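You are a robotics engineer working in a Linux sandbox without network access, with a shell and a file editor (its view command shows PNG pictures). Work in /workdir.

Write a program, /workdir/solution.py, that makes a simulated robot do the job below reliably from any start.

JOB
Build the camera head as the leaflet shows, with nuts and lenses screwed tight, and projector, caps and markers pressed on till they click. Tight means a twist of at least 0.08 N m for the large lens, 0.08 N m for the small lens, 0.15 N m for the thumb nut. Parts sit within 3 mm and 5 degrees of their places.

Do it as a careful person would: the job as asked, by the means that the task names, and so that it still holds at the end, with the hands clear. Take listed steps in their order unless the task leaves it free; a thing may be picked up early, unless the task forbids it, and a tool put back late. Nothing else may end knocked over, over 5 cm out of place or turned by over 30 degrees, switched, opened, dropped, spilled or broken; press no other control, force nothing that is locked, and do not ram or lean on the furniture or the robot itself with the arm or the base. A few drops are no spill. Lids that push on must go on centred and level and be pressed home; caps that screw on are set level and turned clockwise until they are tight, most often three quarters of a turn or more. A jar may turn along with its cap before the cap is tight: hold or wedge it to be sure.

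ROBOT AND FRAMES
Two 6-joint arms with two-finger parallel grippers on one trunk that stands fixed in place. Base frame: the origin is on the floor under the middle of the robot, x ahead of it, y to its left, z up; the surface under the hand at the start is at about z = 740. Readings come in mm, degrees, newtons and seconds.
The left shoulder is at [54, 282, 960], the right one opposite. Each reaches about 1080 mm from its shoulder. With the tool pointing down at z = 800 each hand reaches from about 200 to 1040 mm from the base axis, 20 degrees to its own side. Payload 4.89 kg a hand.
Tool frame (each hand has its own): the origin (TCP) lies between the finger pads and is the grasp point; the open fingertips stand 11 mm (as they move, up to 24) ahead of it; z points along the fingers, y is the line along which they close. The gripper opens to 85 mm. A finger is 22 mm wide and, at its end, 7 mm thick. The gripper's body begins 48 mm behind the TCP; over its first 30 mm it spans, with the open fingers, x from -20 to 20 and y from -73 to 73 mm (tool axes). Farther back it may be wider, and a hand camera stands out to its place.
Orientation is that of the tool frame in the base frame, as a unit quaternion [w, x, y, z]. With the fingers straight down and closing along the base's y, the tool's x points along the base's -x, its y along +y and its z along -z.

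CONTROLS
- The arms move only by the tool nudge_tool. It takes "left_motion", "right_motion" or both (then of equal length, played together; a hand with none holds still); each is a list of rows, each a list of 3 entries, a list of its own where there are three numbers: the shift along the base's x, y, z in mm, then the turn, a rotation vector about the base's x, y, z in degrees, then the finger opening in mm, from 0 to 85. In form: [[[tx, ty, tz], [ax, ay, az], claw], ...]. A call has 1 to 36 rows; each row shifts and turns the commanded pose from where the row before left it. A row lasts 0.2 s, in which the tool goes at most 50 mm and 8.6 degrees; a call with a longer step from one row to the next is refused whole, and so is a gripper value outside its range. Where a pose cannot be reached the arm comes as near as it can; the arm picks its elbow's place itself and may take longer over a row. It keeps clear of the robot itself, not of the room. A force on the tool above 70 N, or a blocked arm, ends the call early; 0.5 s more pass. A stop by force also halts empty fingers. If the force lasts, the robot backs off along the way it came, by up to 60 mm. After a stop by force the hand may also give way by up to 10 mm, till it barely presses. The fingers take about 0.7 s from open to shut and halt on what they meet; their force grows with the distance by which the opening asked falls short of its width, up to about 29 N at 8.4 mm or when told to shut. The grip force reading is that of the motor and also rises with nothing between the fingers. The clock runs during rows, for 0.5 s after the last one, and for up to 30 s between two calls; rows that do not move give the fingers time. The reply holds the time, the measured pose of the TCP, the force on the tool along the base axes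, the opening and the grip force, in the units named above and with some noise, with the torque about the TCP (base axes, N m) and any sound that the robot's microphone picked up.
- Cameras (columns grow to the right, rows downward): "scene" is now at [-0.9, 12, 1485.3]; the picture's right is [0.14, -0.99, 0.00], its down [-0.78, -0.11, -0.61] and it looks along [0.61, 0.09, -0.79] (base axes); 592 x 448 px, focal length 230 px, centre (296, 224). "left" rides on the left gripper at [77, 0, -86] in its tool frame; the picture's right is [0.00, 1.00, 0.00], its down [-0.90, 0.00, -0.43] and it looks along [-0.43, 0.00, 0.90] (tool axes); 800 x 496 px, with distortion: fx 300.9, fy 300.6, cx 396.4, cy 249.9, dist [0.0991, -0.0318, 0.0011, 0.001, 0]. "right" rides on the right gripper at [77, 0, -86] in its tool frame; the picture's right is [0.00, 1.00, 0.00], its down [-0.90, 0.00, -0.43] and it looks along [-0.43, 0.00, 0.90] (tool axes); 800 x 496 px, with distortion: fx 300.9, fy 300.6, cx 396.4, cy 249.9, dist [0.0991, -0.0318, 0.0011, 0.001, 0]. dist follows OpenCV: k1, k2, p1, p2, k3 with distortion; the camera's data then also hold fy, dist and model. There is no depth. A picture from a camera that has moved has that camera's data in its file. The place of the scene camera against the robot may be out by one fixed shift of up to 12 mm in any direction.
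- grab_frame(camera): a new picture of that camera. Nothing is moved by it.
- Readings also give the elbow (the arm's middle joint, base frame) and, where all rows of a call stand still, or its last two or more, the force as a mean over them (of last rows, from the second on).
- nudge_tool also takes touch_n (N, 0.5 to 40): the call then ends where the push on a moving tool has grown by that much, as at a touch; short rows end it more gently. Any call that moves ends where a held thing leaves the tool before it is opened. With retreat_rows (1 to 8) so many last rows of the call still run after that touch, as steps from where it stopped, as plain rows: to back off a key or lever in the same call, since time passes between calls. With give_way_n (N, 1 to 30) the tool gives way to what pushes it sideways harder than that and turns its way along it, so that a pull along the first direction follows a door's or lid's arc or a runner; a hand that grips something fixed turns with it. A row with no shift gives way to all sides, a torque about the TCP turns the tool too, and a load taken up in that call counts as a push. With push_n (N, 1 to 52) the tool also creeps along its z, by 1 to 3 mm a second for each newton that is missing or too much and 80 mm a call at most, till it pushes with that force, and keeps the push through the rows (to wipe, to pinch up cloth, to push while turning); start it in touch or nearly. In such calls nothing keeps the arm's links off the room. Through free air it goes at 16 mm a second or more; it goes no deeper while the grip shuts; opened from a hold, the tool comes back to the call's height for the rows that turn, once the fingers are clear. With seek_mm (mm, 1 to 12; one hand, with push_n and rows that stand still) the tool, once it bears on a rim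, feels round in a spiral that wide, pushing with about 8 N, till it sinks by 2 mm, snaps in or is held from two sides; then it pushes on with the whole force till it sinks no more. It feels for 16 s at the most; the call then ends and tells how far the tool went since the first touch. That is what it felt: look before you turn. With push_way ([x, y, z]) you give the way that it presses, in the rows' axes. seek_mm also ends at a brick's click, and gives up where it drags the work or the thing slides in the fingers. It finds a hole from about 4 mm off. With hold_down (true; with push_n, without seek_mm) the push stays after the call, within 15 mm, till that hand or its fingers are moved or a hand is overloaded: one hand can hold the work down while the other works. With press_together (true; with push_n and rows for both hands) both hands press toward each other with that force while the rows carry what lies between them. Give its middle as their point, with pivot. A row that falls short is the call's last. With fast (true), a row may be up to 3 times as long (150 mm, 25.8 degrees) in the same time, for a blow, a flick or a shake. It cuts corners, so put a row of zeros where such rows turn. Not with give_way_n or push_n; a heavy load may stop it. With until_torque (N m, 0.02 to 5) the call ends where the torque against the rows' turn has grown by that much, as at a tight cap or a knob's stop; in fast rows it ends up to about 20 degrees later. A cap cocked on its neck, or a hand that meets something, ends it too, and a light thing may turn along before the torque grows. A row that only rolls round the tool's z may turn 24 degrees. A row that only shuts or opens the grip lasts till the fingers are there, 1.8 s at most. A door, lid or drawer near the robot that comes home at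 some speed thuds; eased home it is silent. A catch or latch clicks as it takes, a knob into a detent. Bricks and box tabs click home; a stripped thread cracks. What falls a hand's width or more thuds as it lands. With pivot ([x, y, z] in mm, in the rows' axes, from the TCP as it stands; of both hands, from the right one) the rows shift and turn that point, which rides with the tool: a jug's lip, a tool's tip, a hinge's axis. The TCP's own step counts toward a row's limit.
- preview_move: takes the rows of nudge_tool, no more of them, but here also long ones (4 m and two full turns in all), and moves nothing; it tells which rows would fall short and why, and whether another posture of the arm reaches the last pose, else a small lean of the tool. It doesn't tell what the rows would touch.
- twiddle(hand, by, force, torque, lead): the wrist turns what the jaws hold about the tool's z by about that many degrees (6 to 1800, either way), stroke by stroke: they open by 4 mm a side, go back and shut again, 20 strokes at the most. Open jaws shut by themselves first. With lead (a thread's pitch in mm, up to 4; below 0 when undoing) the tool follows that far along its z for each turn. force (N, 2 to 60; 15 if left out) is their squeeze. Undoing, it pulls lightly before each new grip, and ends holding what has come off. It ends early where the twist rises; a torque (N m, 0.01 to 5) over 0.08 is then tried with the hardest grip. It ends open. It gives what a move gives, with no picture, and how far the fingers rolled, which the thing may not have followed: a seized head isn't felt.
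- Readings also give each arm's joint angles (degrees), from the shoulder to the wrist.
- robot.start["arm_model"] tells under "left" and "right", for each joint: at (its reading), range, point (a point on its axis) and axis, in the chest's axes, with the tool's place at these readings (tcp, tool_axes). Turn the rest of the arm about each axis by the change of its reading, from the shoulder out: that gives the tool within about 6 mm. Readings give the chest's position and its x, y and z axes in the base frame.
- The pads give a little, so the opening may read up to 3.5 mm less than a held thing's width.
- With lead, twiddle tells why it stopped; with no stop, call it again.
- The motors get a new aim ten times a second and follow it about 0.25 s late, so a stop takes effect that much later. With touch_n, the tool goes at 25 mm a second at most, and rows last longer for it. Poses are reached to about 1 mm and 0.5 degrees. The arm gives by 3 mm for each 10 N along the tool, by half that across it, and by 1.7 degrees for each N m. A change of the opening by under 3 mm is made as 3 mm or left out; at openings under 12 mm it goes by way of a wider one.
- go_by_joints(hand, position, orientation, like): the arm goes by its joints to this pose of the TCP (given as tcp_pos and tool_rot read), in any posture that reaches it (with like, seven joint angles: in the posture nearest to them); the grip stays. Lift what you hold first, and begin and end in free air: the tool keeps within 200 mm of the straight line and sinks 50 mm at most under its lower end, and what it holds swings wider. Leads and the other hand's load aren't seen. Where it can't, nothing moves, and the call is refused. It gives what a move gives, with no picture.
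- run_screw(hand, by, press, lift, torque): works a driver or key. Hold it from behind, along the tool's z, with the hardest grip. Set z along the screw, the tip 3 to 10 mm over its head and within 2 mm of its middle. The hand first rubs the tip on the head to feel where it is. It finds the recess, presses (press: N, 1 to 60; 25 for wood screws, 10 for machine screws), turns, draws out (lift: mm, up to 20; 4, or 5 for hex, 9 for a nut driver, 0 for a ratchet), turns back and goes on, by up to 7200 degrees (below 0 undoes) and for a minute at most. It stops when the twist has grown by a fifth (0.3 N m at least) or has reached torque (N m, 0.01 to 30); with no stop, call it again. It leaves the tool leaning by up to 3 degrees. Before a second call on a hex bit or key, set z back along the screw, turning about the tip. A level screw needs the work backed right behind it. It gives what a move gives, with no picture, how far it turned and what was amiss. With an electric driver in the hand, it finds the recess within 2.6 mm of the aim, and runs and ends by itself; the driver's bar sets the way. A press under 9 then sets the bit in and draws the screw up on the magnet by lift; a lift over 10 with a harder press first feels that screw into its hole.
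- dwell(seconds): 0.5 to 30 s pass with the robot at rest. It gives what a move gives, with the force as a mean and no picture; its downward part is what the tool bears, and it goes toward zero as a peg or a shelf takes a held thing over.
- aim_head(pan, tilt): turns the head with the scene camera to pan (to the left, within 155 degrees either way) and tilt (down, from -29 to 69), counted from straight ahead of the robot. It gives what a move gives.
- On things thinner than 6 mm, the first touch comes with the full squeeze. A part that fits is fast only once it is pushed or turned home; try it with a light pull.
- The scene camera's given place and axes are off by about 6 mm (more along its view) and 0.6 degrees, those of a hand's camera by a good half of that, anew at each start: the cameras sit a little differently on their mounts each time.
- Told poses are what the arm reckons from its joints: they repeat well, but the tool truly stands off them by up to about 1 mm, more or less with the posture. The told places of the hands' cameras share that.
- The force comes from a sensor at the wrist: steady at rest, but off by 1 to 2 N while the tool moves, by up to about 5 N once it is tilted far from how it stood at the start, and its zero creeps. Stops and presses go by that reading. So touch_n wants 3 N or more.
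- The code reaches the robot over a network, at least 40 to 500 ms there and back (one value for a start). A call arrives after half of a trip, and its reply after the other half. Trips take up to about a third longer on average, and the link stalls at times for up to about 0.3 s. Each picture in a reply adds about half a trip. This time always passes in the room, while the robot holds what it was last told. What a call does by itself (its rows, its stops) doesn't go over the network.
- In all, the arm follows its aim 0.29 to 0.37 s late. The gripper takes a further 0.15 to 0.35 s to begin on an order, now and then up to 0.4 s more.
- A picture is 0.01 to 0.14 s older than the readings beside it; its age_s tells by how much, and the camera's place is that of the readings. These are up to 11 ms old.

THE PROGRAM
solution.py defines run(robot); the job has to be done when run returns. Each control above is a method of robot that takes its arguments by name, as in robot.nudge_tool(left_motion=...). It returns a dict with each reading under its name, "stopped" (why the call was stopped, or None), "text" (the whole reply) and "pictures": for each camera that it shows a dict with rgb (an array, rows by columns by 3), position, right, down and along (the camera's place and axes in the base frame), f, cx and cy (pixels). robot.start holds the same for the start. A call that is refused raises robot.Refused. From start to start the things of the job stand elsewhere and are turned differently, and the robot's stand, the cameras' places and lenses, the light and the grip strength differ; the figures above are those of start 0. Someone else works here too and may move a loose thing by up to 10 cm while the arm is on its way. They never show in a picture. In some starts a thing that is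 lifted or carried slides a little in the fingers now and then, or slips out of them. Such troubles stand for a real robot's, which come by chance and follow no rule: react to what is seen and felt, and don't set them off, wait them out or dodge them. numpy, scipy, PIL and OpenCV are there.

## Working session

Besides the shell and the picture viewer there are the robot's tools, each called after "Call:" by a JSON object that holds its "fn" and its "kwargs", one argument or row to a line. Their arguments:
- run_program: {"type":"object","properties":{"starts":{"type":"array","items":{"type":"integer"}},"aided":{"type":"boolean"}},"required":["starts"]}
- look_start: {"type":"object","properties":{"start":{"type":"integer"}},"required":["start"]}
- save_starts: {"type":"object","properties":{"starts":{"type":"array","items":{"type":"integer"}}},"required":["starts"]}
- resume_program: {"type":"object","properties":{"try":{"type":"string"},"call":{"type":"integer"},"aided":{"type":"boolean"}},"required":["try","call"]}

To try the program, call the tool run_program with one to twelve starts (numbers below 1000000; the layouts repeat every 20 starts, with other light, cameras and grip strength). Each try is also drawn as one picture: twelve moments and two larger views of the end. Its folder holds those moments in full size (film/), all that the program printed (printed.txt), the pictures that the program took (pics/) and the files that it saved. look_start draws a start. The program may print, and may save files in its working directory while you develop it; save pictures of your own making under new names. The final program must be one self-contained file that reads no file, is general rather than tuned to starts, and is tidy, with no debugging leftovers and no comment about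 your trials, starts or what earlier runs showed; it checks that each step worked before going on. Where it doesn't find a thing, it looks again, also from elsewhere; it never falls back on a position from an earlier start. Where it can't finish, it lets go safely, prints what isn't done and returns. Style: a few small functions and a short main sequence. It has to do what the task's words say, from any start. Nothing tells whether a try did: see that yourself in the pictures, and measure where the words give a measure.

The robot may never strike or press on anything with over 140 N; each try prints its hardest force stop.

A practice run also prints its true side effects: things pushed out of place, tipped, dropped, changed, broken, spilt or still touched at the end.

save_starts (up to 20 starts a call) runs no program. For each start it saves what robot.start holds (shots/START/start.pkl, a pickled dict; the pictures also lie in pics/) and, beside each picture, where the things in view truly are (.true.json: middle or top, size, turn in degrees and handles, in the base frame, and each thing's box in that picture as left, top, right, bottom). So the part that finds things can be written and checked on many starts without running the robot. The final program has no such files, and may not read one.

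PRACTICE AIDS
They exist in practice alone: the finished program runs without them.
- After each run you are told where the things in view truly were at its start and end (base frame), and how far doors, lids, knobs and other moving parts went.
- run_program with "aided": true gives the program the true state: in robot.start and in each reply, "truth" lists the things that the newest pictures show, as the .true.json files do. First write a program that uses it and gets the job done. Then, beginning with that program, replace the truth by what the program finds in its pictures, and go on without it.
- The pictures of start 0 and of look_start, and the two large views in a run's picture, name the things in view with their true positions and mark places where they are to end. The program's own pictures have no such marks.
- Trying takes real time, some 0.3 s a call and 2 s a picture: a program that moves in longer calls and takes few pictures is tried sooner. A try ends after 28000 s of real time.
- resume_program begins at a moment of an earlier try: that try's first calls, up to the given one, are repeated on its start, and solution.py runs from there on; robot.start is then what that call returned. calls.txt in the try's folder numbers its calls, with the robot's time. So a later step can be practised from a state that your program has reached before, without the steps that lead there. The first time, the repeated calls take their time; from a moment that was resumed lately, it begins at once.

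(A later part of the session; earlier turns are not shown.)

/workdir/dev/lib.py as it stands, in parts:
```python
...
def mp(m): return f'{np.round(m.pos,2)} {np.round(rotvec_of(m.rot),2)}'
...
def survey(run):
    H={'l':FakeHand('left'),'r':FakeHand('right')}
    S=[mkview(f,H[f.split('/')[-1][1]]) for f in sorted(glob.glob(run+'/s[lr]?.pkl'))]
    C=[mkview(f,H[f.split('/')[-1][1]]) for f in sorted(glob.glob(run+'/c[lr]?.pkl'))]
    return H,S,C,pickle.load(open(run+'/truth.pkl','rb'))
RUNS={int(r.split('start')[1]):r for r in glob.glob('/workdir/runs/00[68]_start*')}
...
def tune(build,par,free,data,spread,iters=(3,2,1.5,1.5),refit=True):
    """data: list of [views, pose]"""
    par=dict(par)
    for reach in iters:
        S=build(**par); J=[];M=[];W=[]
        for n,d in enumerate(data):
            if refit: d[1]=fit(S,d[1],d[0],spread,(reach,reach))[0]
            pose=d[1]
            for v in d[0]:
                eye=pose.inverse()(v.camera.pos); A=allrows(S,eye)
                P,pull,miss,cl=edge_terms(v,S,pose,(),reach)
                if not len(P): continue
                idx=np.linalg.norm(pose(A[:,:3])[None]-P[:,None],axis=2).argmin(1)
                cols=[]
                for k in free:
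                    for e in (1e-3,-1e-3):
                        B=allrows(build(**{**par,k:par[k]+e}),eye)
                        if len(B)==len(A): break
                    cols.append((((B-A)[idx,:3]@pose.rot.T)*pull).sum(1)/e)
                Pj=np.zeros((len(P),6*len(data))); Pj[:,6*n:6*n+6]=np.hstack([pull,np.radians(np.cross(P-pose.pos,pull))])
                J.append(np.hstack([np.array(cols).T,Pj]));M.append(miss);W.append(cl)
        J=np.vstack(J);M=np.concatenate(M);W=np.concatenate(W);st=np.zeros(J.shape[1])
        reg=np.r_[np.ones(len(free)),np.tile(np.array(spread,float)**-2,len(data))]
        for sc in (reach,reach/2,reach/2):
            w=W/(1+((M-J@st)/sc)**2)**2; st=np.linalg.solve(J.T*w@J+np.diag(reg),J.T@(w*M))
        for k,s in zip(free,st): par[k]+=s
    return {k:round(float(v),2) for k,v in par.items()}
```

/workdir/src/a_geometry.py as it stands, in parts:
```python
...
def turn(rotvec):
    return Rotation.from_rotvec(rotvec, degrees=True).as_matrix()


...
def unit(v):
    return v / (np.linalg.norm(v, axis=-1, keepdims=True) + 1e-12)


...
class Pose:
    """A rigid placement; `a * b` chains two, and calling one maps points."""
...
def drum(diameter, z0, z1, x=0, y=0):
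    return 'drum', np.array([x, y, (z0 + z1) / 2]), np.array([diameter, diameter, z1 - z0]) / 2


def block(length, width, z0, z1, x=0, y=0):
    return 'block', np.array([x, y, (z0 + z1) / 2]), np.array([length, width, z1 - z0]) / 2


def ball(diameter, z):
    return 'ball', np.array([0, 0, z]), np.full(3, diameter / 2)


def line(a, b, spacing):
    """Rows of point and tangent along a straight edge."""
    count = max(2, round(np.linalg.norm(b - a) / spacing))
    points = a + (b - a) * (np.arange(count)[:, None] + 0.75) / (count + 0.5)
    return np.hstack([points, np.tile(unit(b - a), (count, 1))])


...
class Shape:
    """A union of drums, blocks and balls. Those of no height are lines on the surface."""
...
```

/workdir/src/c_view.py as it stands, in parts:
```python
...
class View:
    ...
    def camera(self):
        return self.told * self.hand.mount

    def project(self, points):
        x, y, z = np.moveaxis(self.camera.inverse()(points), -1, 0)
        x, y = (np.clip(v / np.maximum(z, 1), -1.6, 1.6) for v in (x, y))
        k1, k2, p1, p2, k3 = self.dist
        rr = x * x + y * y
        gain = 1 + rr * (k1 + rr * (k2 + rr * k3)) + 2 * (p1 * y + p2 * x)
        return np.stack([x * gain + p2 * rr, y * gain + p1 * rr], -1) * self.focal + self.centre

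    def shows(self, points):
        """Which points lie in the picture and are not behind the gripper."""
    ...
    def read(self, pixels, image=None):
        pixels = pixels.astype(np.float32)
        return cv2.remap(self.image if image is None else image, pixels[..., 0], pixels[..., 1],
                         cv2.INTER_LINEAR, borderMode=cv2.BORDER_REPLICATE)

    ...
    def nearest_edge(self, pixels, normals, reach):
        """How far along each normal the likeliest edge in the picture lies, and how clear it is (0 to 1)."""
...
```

View /workdir/view/a.png

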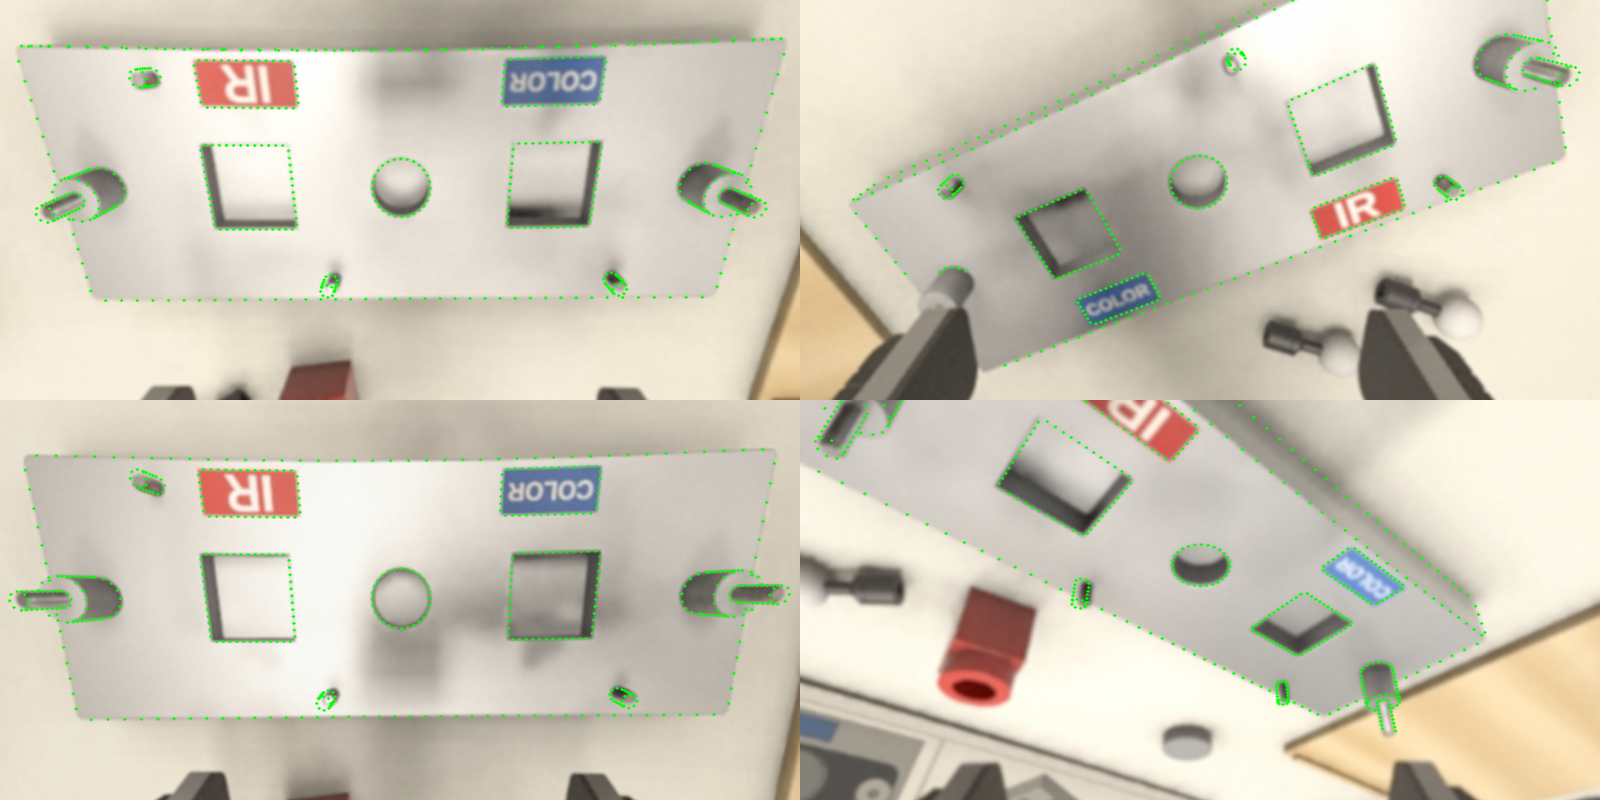

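```bash
cd /workdir/dev; sed -i 's/    par=dict(par)$/    par={k:v+0.0137*(i+1) for i,(k,v) in enumerate(par.items())}/' lib.py; python3 g5.py
```

```text
blue {'w': 28.84, 'h': 29.63, 'd': 28.26, 'H': 41.35, 'b': 25.7} [534.64 289.74 746.79] yaw 25.32 axis [-0.  0.  1.] 0.59
red {'w': 29.03, 'h': 29.11, 'd': 28.29, 'H': 41.0, 'b': 17.23} [725.68  38.72 738.91] yaw 8.13 axis [ 0. -0.  1.] 0.63
large {'td': 25.46, 'th': 4.91, 'bd': 34.62, 'bh': 30.04, 'r0': 24.5, 'r1': 29.99, 'fd': 32.2, 'H': 39.9, 'gd': 25.33} [782.73 378.31 738.97] yaw 0.07 axis [ 0. -0.  1.] 0.64
small {'td': 16.42, 'th': 4.91, 'bd': 28.47, 'bh': 22.04, 'r0': 16.01, 'r1': 22.13, 'fd': 26.26, 'H': 31.94, 'gd': 19.02} [459.11 108.45 739.21] yaw 0.03 axis [-0. -0.  1.] 0.61
lcap {'d': 38.4, 'H': 10.88, 'c': 1.02} [643.67 488.56 739.12] yaw 0.01 axis [-0.  0.  1.] 0.69
nut {'d': 21.25, 'H': 13.74, 'cd': 13.44, 'ch': 3.41, 'b': 5.26} [362.46  51.68 739.38] yaw -0.00 axis [-0. -0.  1.] 0.65
mark {'fd': 12.75, 'fh': 13.85, 'sd': 5.76, 'bd': 19.19, 'H': 44.66} [537.22  76.05 745.58] yaw -130.93 axis [-0.64  -0.763  0.09 ] 0.63
proj {'d': 20.19, 'H': 40.43, 'c': 0.98, 'w': 10.28} [711.28 376.86 756.4 ] yaw -104.08 axis [-0.118 -0.993  0.002] 0.66
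{'L': 227.57, 'W': 45.73, 'H': 7.77, 'sx': 103.97, 'sd': 5.83, 'mx': 54.15, 'md': 30.18, 'pd': 21.44} [ 658.81 -230.67  758.39] yaw -89.84 axis [ 0.001 -0.001  1.   ]
```

View /workdir/view/a.png

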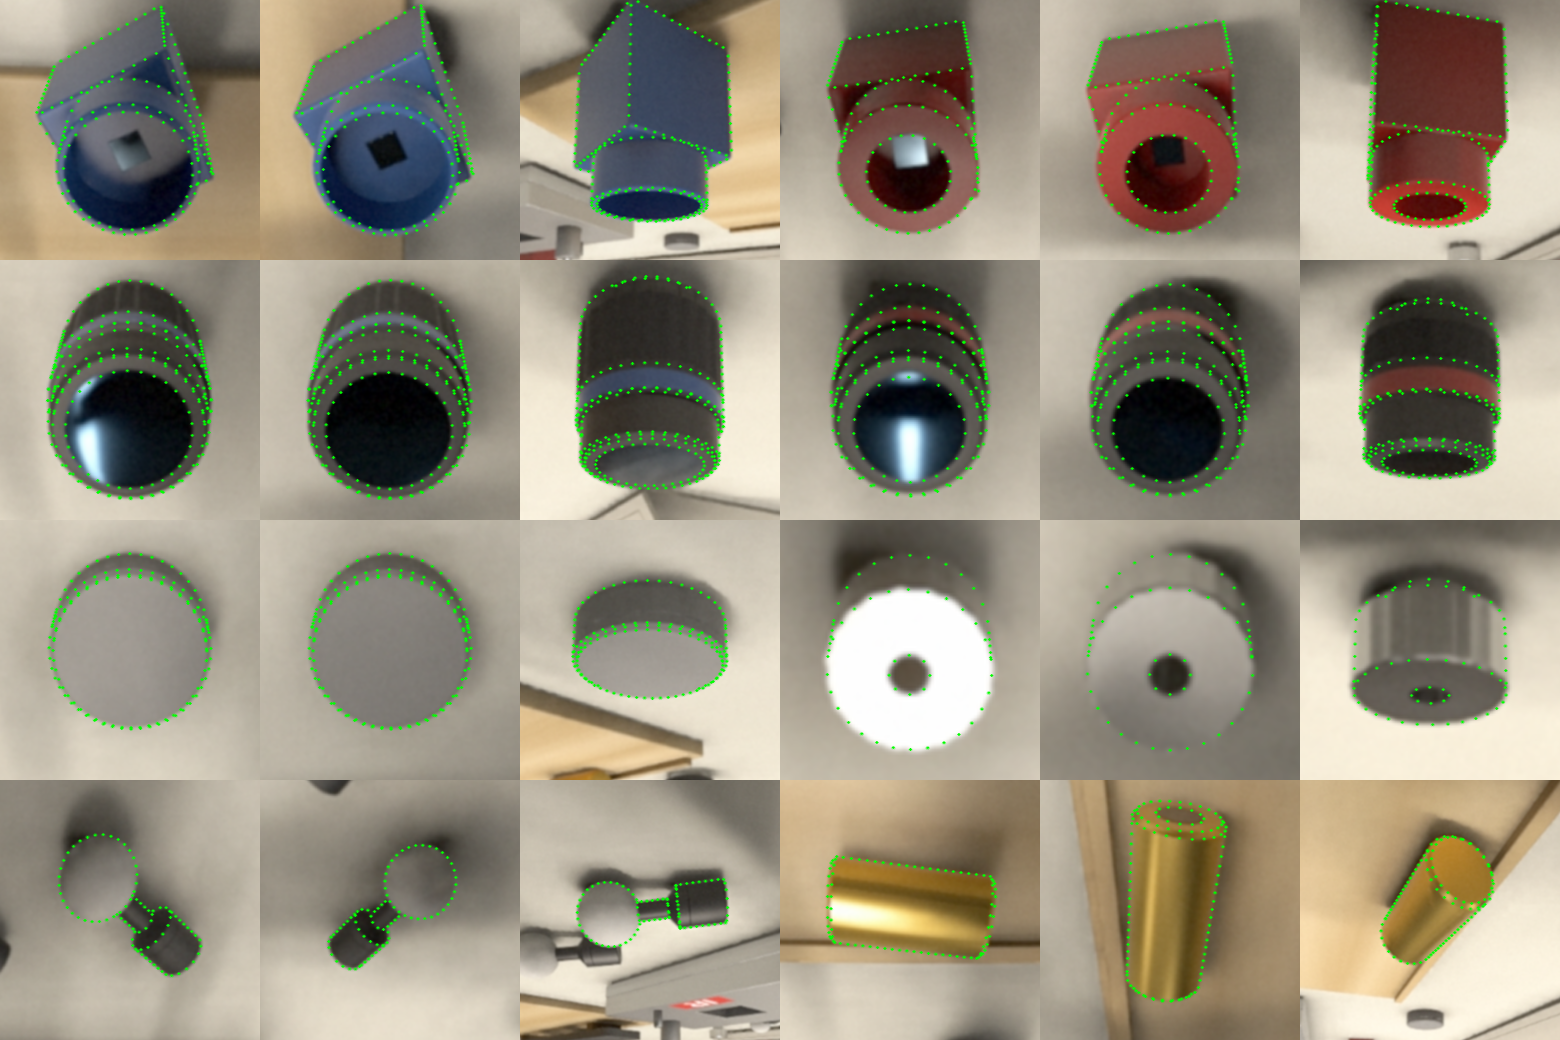

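```bash
cd /workdir; cat > src/b_things.py <<'EOF'


# ---------------------------------------------------------------- the things of the job

PINS = [(-80, 35), (26, 35), (80, -35)]
FRAME_PIECES = [block(240, 87.6, -22, 0), drum(21, 0, 0)] + [drum(4.8, 0, 9.4, x, y) for x, y in PINS] + [
    piece for s in (-1, 1) for piece in (block(30.2, 30.2, 0, 0, 53.9 * s), block(31.9, 13.9, 0, 0, 50 * s, -34),
                                         drum(13.9, 0, 18, 104 * s), drum(4.9, 18, 32, 104 * s))]
FRAME = Shape(*FRAME_PIECES, spacing=6)
PLATE = Shape(block(227.7, 45.8, 0, 8), drum(21.5, 8, 8), *[
    drum(d, 8, 8, x * s) for s in (-1, 1) for d, x in ((30.1, 54), (5.8, 104))], spacing=5)
PROJECTOR = Shape(drum(20.1, 1, 39), drum(18.2, 0, 40))
NUT = Shape(drum(14, 0, 3.5), drum(21.4, 3.5, 14), drum(5.3, 14, 14), drum(5.3, 0, 0), spacing=1.8)
MARKER = Shape(drum(12.8, 0, 14), drum(5.7, 13, 27), ball(19.1, 35.4))


def camera_shape(bore):
    return Shape(block(29, 29, 0, 29.3), drum(28.3, 29.3, 41), drum(bore, 41, 41))


def lens_shape(thread, barrel, height, glass):
    return Shape(drum(thread, 0, 5), drum(barrel, 5, height - 10), drum(barrel, height - 15.7, height - 15.7),
                 drum(barrel - 2.2, height - 11, height - 0.6), drum(glass, height, height))


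def cap_shape(diameter):
    return Shape(drum(diameter, 0, 10.4), drum(diameter - 5.5, 0, 0), spacing=2)
EOF
cat > dev/g6.py <<'EOF'
from lib import *
import collections
st=collections.defaultdict(list)
PADS=Shape(*[block(22,7,-27,10.8,0,46*s) for s in (-1,1)])
for s,run in sorted(RUNS.items()):
    H,S,C,T=survey(run)
    F=[x for x in T if 'frame' in x['name']][0]
    p0=Pose(F['centre'][:2]+[762],turn(F['yaw']*Z))
    for h in H.values():
        p,q=fit(FRAME,p0,[v for v in S+C if v.hand is h],[10,10,.3,.05,.05,3],(8,8,6,5,4,3,2,1.5,1.5),calibrate=[h])
        # finger check
        P=[];N=[]
        for sg in (-1,1):
            for a,b in (([11,43.5*sg,10.8],[11,48.5*sg,10.8]),([9,42.5*sg,10.8],[-9,42.5*sg,10.8]),([-11,42.5*sg,8],[-11,42.5*sg,-20])):
                P.append(line(np.array(a),np.array(b),1))
        out=[]
        for v in [v for v in S if v.hand is h][:3]:
            o=[]
            for L in P:
                pts=v.tool(L[:,:3]);uv=v.project(pts);al=unit(v.project(v.tool(L[:,:3]+.2*L[:,3:]))-uv);n=al[:,::-1]*[-1,1]
                o.append(np.median(v.nearest_edge(uv,n,4)[0]))
            out.append(o)
        o=np.median(out,0)
        white=np.median([np.median(v.image[:280].reshape(-1,3),0) for v in S if v.hand is h],0); h.white=white
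        print(s,h.name,mp(h.mount),'z',round(p.pos[2],2),'fing',o.round(1),'white',white.round(),[int(np.percentile(v.image[:280,:,1],75)) for v in S if v.hand is h])
    for t in T:
        c=np.array(t['centre'],float)
        for v in S:
            if v.shows(c[None])[0] and np.linalg.norm(v.camera.pos-c)<520:
                g=np.array([[x,y,0] for x in(-4,0,4) for y in (-4,0,4)])
                col=np.median(v.read(v.project(c+g)[None])[0],0)/v.hand.white
                st[t['name']].append([np.log(col[0]/col[1]),np.log(col[2]/col[1]),col.mean()])
for k,a in st.items():
    a=np.array(a);print('%-18s'%k,len(a),*[np.percentile(a[:,i],[2,15,50,85,98]).round(2) for i in range(3)])
EOF
cd dev; python3 g6.py
```

```text
0 left [2.51 1.64 1.95] [-0.48 -0.06 -0.11] z 762.0 fing [-0.2  2.8  2.  -0.9 -1.3 -0.2] white [204. 190. 165.] [219, 217, 218, 206, 223, 221, 200, 205]
0 right [ 3.33 -0.   -4.4 ] [ 0.28 -0.03  0.3 ] z 762.93 fing [ 2.6  0.   0.3 -2.  -0.6 -0.6] white [195. 179. 155.] [216, 218, 228, 239]
1 left [0.11 2.4  0.83] [-0.31  0.27  0.16] z 762.16 fing [-0.3  0.9  0.8 -2.  -0.9 -0.6] white [158. 143. 118.] [168, 177, 171, 167, 154, 169, 165, 171]
1 right [ 3.69 -0.03  1.64] [-0.41  0.16  0.16] z 762.26 fing [-4.3  0.2  1.3  4.4  0.2 -0.5] white [105.  93.  81.] [129, 126, 128, 111]
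3 left [ 0.52  0.43 -8.52] [-0.   -0.22  0.1 ] z 761.95 fing [ 0.8  1.5  1.  -0.4 -1.4 -0.8] white [180. 173. 161.] [192, 223, 194, 196, 196, 195, 179, 173]
3 right [ 0.56 -1.86 -0.98] [ 0.34  0.18 -0.13] z 762.53 fing [ 1.   0.5  0.8 -3.5 -0.4 -0.9] white [156. 157. 139.] [206, 194, 179, 184]
6 left [ 2.31 -1.65  2.17] [ 0.02 -0.07 -0.01] z 761.9 fing [ 0.6  1.3  0.1  1.4 -2.2 -1.4] white [145. 143. 123.] [137, 180, 166, 164, 156, 189, 163, 167]
6 right [-4.27  2.76  2.56] [ 0.21  0.08 -0.1 ] z 761.89 fing [ 1.   0.8  0.8 -0.9 -0.7 -0.7] white [130. 125. 111.] [140, 150, 154, 149]
8 left [-2.   -4.8  -3.29] [ 0.18  0.3  -0.03] z 762.02 fing [ 0.8  1.3  0.4  2.5 -2.4 -1.9] white [183. 180. 170.] [193, 195, 198, 193, 198, 197, 194, 199]
8 right [-0.44  5.11  2.7 ] [-0.12  0.01 -0.14] z 761.94 fing [-0.6 -0.6 -1.3 -0.4 -1.1 -0.6] white [138. 143. 136.] [180, 172, 187, 180]
9 left [-0.81  3.11 -6.9 ] [-0.32 -0.26  0.1 ] z 761.51 fing [ 0.8  0.6  0.4  0.  -1.2 -1.2] white [144. 135. 125.] [157, 150, 156, 168, 145, 156, 168, 157]
9 right [-2.47  0.93 -3.93] [-0.12  0.16  0.  ] z 762.32 fing [-3.7  0.   1.   4.3  0.4 -0.3] white [136. 124. 112.] [184, 163, 144, 138]
12 left [-2.57 -2.82  4.49] [-0.29 -0.24  0.05] z 761.05 fing [-1.9  1.8  1.1 -1.5 -1.5 -0.6] white [181. 173. 156.] [212, 200, 188, 210, 182, 189, 198, 204]
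12 right [-1.33  1.06 -7.37] [0.18 0.09 0.33] z 762.54 fing [-4.3  0.9  1.5 -1.   0.6  0.6] white [193. 180. 159.] [223, 217, 214, 223]
14 left [-1.03 -1.43 -2.3 ] [-0.05 -0.08 -0.17] z 762.44 fing [-4.5  0.3  0.9  1.  -0.7 -1. ] white [121. 116. 105.] [140, 152, 141, 140, 119, 120, 133, 126]
14 right [ 2.21 -1.78 -5.46] [0.28 0.12 0.13] z 762.48 fing [ 1.6 -0.4 -0.1 -0.7 -1.2 -1.8] white [84. 81. 76.] [99, 109, 100, 106]
15 left [ 2.69 -1.89 -5.05] [ 0.07  0.04 -0.17] z 761.47 fing [ 1.   0.7  0.3 -0.5 -0.9 -0.7] white [169. 160. 144.] [188, 180, 171, 187, 175, 178, 175, 183]
15 right [ -0.25   1.94 -10.17] [-0.17  0.16 -0.08] z 762.59 fing [-4.5  1.1  0.8  4.3 -2.2 -2.1] white [134. 126. 108.] [155, 157, 145, 138]
16 left [-0.25  1.12 -5.21] [-0.29  0.34  0.02] z 761.91 fing [ 1.   1.2  1.1  0.7 -1.4 -1.2] white [166. 154. 140.] [150, 179, 169, 171, 175, 171, 178, 155]
16 right [-1.41 -0.11  0.88] [-0.19  0.27  0.02] z 762.37 fing [-4.2 -0.3  0.8  4.3 -0.1 -0.9] white [150. 137. 122.] [136, 170, 164, 164]
18 left [-1.33  0.7   3.1 ] [-0.08 -0.24 -0.12] z 761.17 fing [ 1.7  0.9  0.8  1.6 -0.5 -0.5] white [147. 138. 124.] [144, 150, 163, 156, 149, 148, 154, 146]
18 right [-1.04  0.52  6.7 ] [-0.13 -0.23 -0.15] z 762.35 fing [-4.7 -0.5  0.2 -1.8 -0.  -0.5] white [146. 140. 126.] [158, 184, 183, 167]
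camera head frame  73 [-0.08 -0.06 -0.04 -0.02 -0.  ] [0.05 0.07 0.09 0.13 0.17] [0.26 0.32 0.44 1.12 1.47]
blue camera        52 [-0.61 -0.49 -0.32 -0.14 -0.11] [0.25 0.29 0.53 0.67 0.73] [0.24 0.31 0.44 0.75 0.92]
red camera         52 [0.25 0.81 1.06 1.28 1.52] [-0.25 -0.09 -0.03  0.03  0.13] [0.14 0.26 0.38 0.55 0.71]
clamp plate        52 [0.04 0.07 0.11 0.18 0.34] [-0.61 -0.34 -0.18 -0.08 -0.02] [0.02 0.05 0.38 0.63 0.76]
large lens         54 [-0.98 -0.74 -0.11  0.    0.07] [-0.13  0.02  0.16  0.42  0.58] [0.04 0.08 0.19 0.36 1.43]
large lens cap     45 [-0.05 -0.05 -0.04 -0.02 -0.02] [0.06 0.06 0.08 0.12 0.16] [0.57 0.62 0.7  0.77 0.87]
small lens         56 [-0.75 -0.59 -0.04  0.06  0.17] [-0.13  0.01  0.07  0.44  0.58] [0.03 0.07 0.19 0.24 1.1 ]
small lens cap     57 [-0.05 -0.05 -0.03 -0.02 -0.01] [0.05 0.06 0.09 0.12 0.16] [0.5  0.61 0.72 0.81 0.84]
dot projector      51 [0.1  0.14 0.19 0.22 0.25] [-1.22 -0.98 -0.84 -0.7  -0.46] [0.27 0.45 0.59 0.78 1.08]
thumb nut          105 [-0.08 -0.05 -0.02 -0.    0.06] [-0.05  0.01  0.05  0.1   0.13] [0.25 0.39 0.81 1.44 1.73]
tracking marker    140 [-0.07 -0.04 -0.03  0.01  0.13] [-0.16 -0.01  0.04  0.07  0.1 ] [0.29 0.39 0.54 0.79 1.04]
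parts board        115 [-0.04  0.11  0.14  0.17  0.19] [-0.36 -0.34 -0.26 -0.18  0.1 ] [0.57 0.74 0.84 1.01 1.06]
leaflet            9 [-0.01 -0.01  0.    0.01  0.02] [-0.03 -0.02  0.    0.03  0.03] [0.75 0.8  0.92 1.01 1.18]
```

```bash
cd /workdir && ls && ls src dev && cat src/a_geometry.py src/b_things.py
```

```text
dev
layouts.txt
pics
runs
shots
solution.py
src
start0
view
dev:
base.py
e1.py
e2.py
e3.py
e4.py
e5.py
fit0.py
g1.py
g2.py
g3.py
g4.py
g5.py
g6.py
lib.py
m0.pkl
p0.pkl
vw.py

src:
a_geometry.py
b_things.py
c_view.py
"""Builds the camera head: cameras, projector, clamp plate, thumb nuts, lenses, caps, markers.

Things are found by fitting the edges of their known shapes to the hand cameras' pictures.
Lengths are in mm and angles in degrees, in the base frame unless said otherwise.
"""
import cv2
import numpy as np
from scipy import ndimage
from scipy.spatial.transform import Rotation

TABLE, BOARD_TOP, FRAME_TOP = 740.0, 748.0, 762.0
X, Y, Z = np.eye(3)


class Trouble(Exception):
    """A step did not work out."""


# ---------------------------------------------------------------- poses and shapes

def turn(rotvec):
    return Rotation.from_rotvec(rotvec, degrees=True).as_matrix()


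def rotvec_of(rot):
    return Rotation.from_matrix(rot).as_rotvec(degrees=True)


def unit(v):
    return v / (np.linalg.norm(v, axis=-1, keepdims=True) + 1e-12)


def heading(v):
    return np.degrees(np.arctan2(v[1], v[0]))


def angle_between(a, b):
    return np.degrees(np.arccos(np.clip(unit(a) @ unit(b), -1, 1)))


def wrap(angle, period=360):
    return (angle + period / 2) % period - period / 2


class Pose:
    """A rigid placement; `a * b` chains two, and calling one maps points."""

    def __init__(self, pos=(0, 0, 0), rot=np.eye(3)):
        self.pos, self.rot = np.array(pos, float), np.array(rot, float)

    def __call__(self, points):
        return np.asarray(points, float) @ self.rot.T + self.pos

    def __mul__(self, other):
        return Pose(self(other.pos), self.rot @ other.rot)

    def inverse(self):
        return Pose(-self.pos @ self.rot, self.rot.T)

    def shifted(self, by):
        return Pose(self.pos + by, self.rot)

    def turned(self, rot, about):
        return Pose(about + rot @ (self.pos - about), rot @ self.rot)

    @property
    def axis(self):
        return self.rot[:, 2]


def drum(diameter, z0, z1, x=0, y=0):
    return 'drum', np.array([x, y, (z0 + z1) / 2]), np.array([diameter, diameter, z1 - z0]) / 2


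def block(length, width, z0, z1, x=0, y=0):
    return 'block', np.array([x, y, (z0 + z1) / 2]), np.array([length, width, z1 - z0]) / 2


def ball(diameter, z):
    return 'ball', np.array([0, 0, z]), np.full(3, diameter / 2)


def line(a, b, spacing):
    """Rows of point and tangent along a straight edge."""
    count = max(2, round(np.linalg.norm(b - a) / spacing))
    points = a + (b - a) * (np.arange(count)[:, None] + 0.75) / (count + 0.5)
    return np.hstack([points, np.tile(unit(b - a), (count, 1))])


def circle(centre, radius, spacing, u=X, v=Y):
    """Rows of point and tangent round a circular edge."""
    a = np.linspace(0, 2 * np.pi, 4 * max(2, round(1.6 * radius / spacing)), endpoint=False)[:, None]
    return np.hstack([centre + radius * (np.cos(a) * u + np.sin(a) * v), np.cos(a) * v - np.sin(a) * u])


class Shape:
    """A union of drums, blocks and balls. Those of no height are lines on the surface."""

    def __init__(self, *pieces, spacing=2.5):
        self.pieces, self.spacing = pieces, spacing
        self.solids = [piece for piece in pieces if piece[2][2] > 0]
        self.creases = np.vstack([edge for piece in pieces for edge in self.creases_of(*piece)])
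        self.height = max(mid[2] + half[2] for _, mid, half in pieces)
        self.radius = max(half[0] for _, _, half in pieces)

    def creases_of(self, kind, mid, half):
        spacing = min(self.spacing, 2.5) if half[0] < 20 else self.spacing
        corners = half * [[1, 1, 0], [-1, 1, 0], [-1, -1, 0], [1, -1, 0]]
        for level in {-half[2], half[2]}:
            if kind == 'drum':
                yield circle(mid + level * Z, half[0], spacing)
            elif kind == 'block':
                yield from (line(*(mid + level * Z + corners[[i - 1, i]]), spacing) for i in range(4))
        if kind == 'block' and half[2] > 0:
            yield from (line(mid + c - half * Z, mid + c + half * Z, spacing) for c in corners)

    def outlines_of(self, kind, mid, half, eye):
        ray = (eye - mid) * ([1, 1, 0] if kind == 'drum' else 1)
        sine = half[0] / max(np.linalg.norm(ray), 1e-6)
        if kind == 'block' or sine >= 1 or half[2] < 1.5:
            return
        side = unit(np.cross(ray, Z + 1e-6 * X))
        mid, reach = mid + half[0] * sine * unit(ray), half[0] * np.sqrt(1 - sine ** 2)
        if kind == 'ball':
            yield circle(mid, reach, 2, side, np.cross(unit(ray), side))
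        else:
            for foot in (mid + reach * side, mid - reach * side):
                yield line(foot - half * Z, foot + half * Z, 2)

    def edges(self, eye):
        """Points and tangents of the edges that show from `eye`, in the shape's own frame."""
        rows = np.vstack([self.creases] + [e for solid in self.solids for e in self.outlines_of(*solid, eye)])
        steps = np.array([0.6, 1.5, 3, 5, 8, 12, 17, 23, 30, 38, 47])[:, None, None]
        shown = self.distance(rows[:, :3] + steps * unit(eye - rows[:, :3])).min(axis=0) > -0.05
        return rows[shown, :3], rows[shown, 3:]

    def distance(self, points):
        """Signed distance of points from the surface."""
        nearest = np.inf
        for kind, mid, half in self.solids:
            x, y, z = np.moveaxis(np.abs(points - mid), -1, 0)
            if kind == 'ball':
                over = [np.sqrt(x * x + y * y + z * z) - half[0]]
            elif kind == 'drum':
                over = [np.hypot(x, y) - half[0], z - half[2]]
            else:
                over = [x - half[0], y - half[1], z - half[2]]
            deepest = np.max(over, axis=0)
            outside = np.sqrt(sum(np.maximum(o, 0) ** 2 for o in over))
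            nearest = np.minimum(nearest, np.where(deepest > 0, outside, deepest))
        return nearest


# ---------------------------------------------------------------- the things of the job

PINS = [(-80, 35), (26, 35), (80, -35)]
FRAME_PIECES = [block(240, 87.6, -22, 0), drum(21, 0, 0)] + [drum(4.8, 0, 9.4, x, y) for x, y in PINS] + [
    piece for s in (-1, 1) for piece in (block(30.2, 30.2, 0, 0, 53.9 * s), block(31.9, 13.9, 0, 0, 50 * s, -34),
                                         drum(13.9, 0, 18, 104 * s), drum(4.9, 18, 32, 104 * s))]
FRAME = Shape(*FRAME_PIECES, spacing=6)
PLATE = Shape(block(227.7, 45.8, 0, 8), drum(21.5, 8, 8), *[
    drum(d, 8, 8, x * s) for s in (-1, 1) for d, x in ((30.1, 54), (5.8, 104))], spacing=5)
PROJECTOR = Shape(drum(20.1, 1, 39), drum(18.2, 0, 40))
NUT = Shape(drum(14, 0, 3.5), drum(21.4, 3.5, 14), drum(5.3, 14, 14), drum(5.3, 0, 0), spacing=1.8)
MARKER = Shape(drum(12.8, 0, 14), drum(5.7, 13, 27), ball(19.1, 35.4))


def camera_shape(bore):
    return Shape(block(29, 29, 0, 29.3), drum(28.3, 29.3, 41), drum(bore, 41, 41))


def lens_shape(thread, barrel, height, glass):
    return Shape(drum(thread, 0, 5), drum(barrel, 5, height - 10), drum(barrel, height - 15.7, height - 15.7),
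                 drum(barrel - 2.2, height - 11, height - 0.6), drum(glass, height, height))


def cap_shape(diameter):
    return Shape(drum(diameter, 0, 10.4), drum(diameter - 5.5, 0, 0), spacing=2)
```

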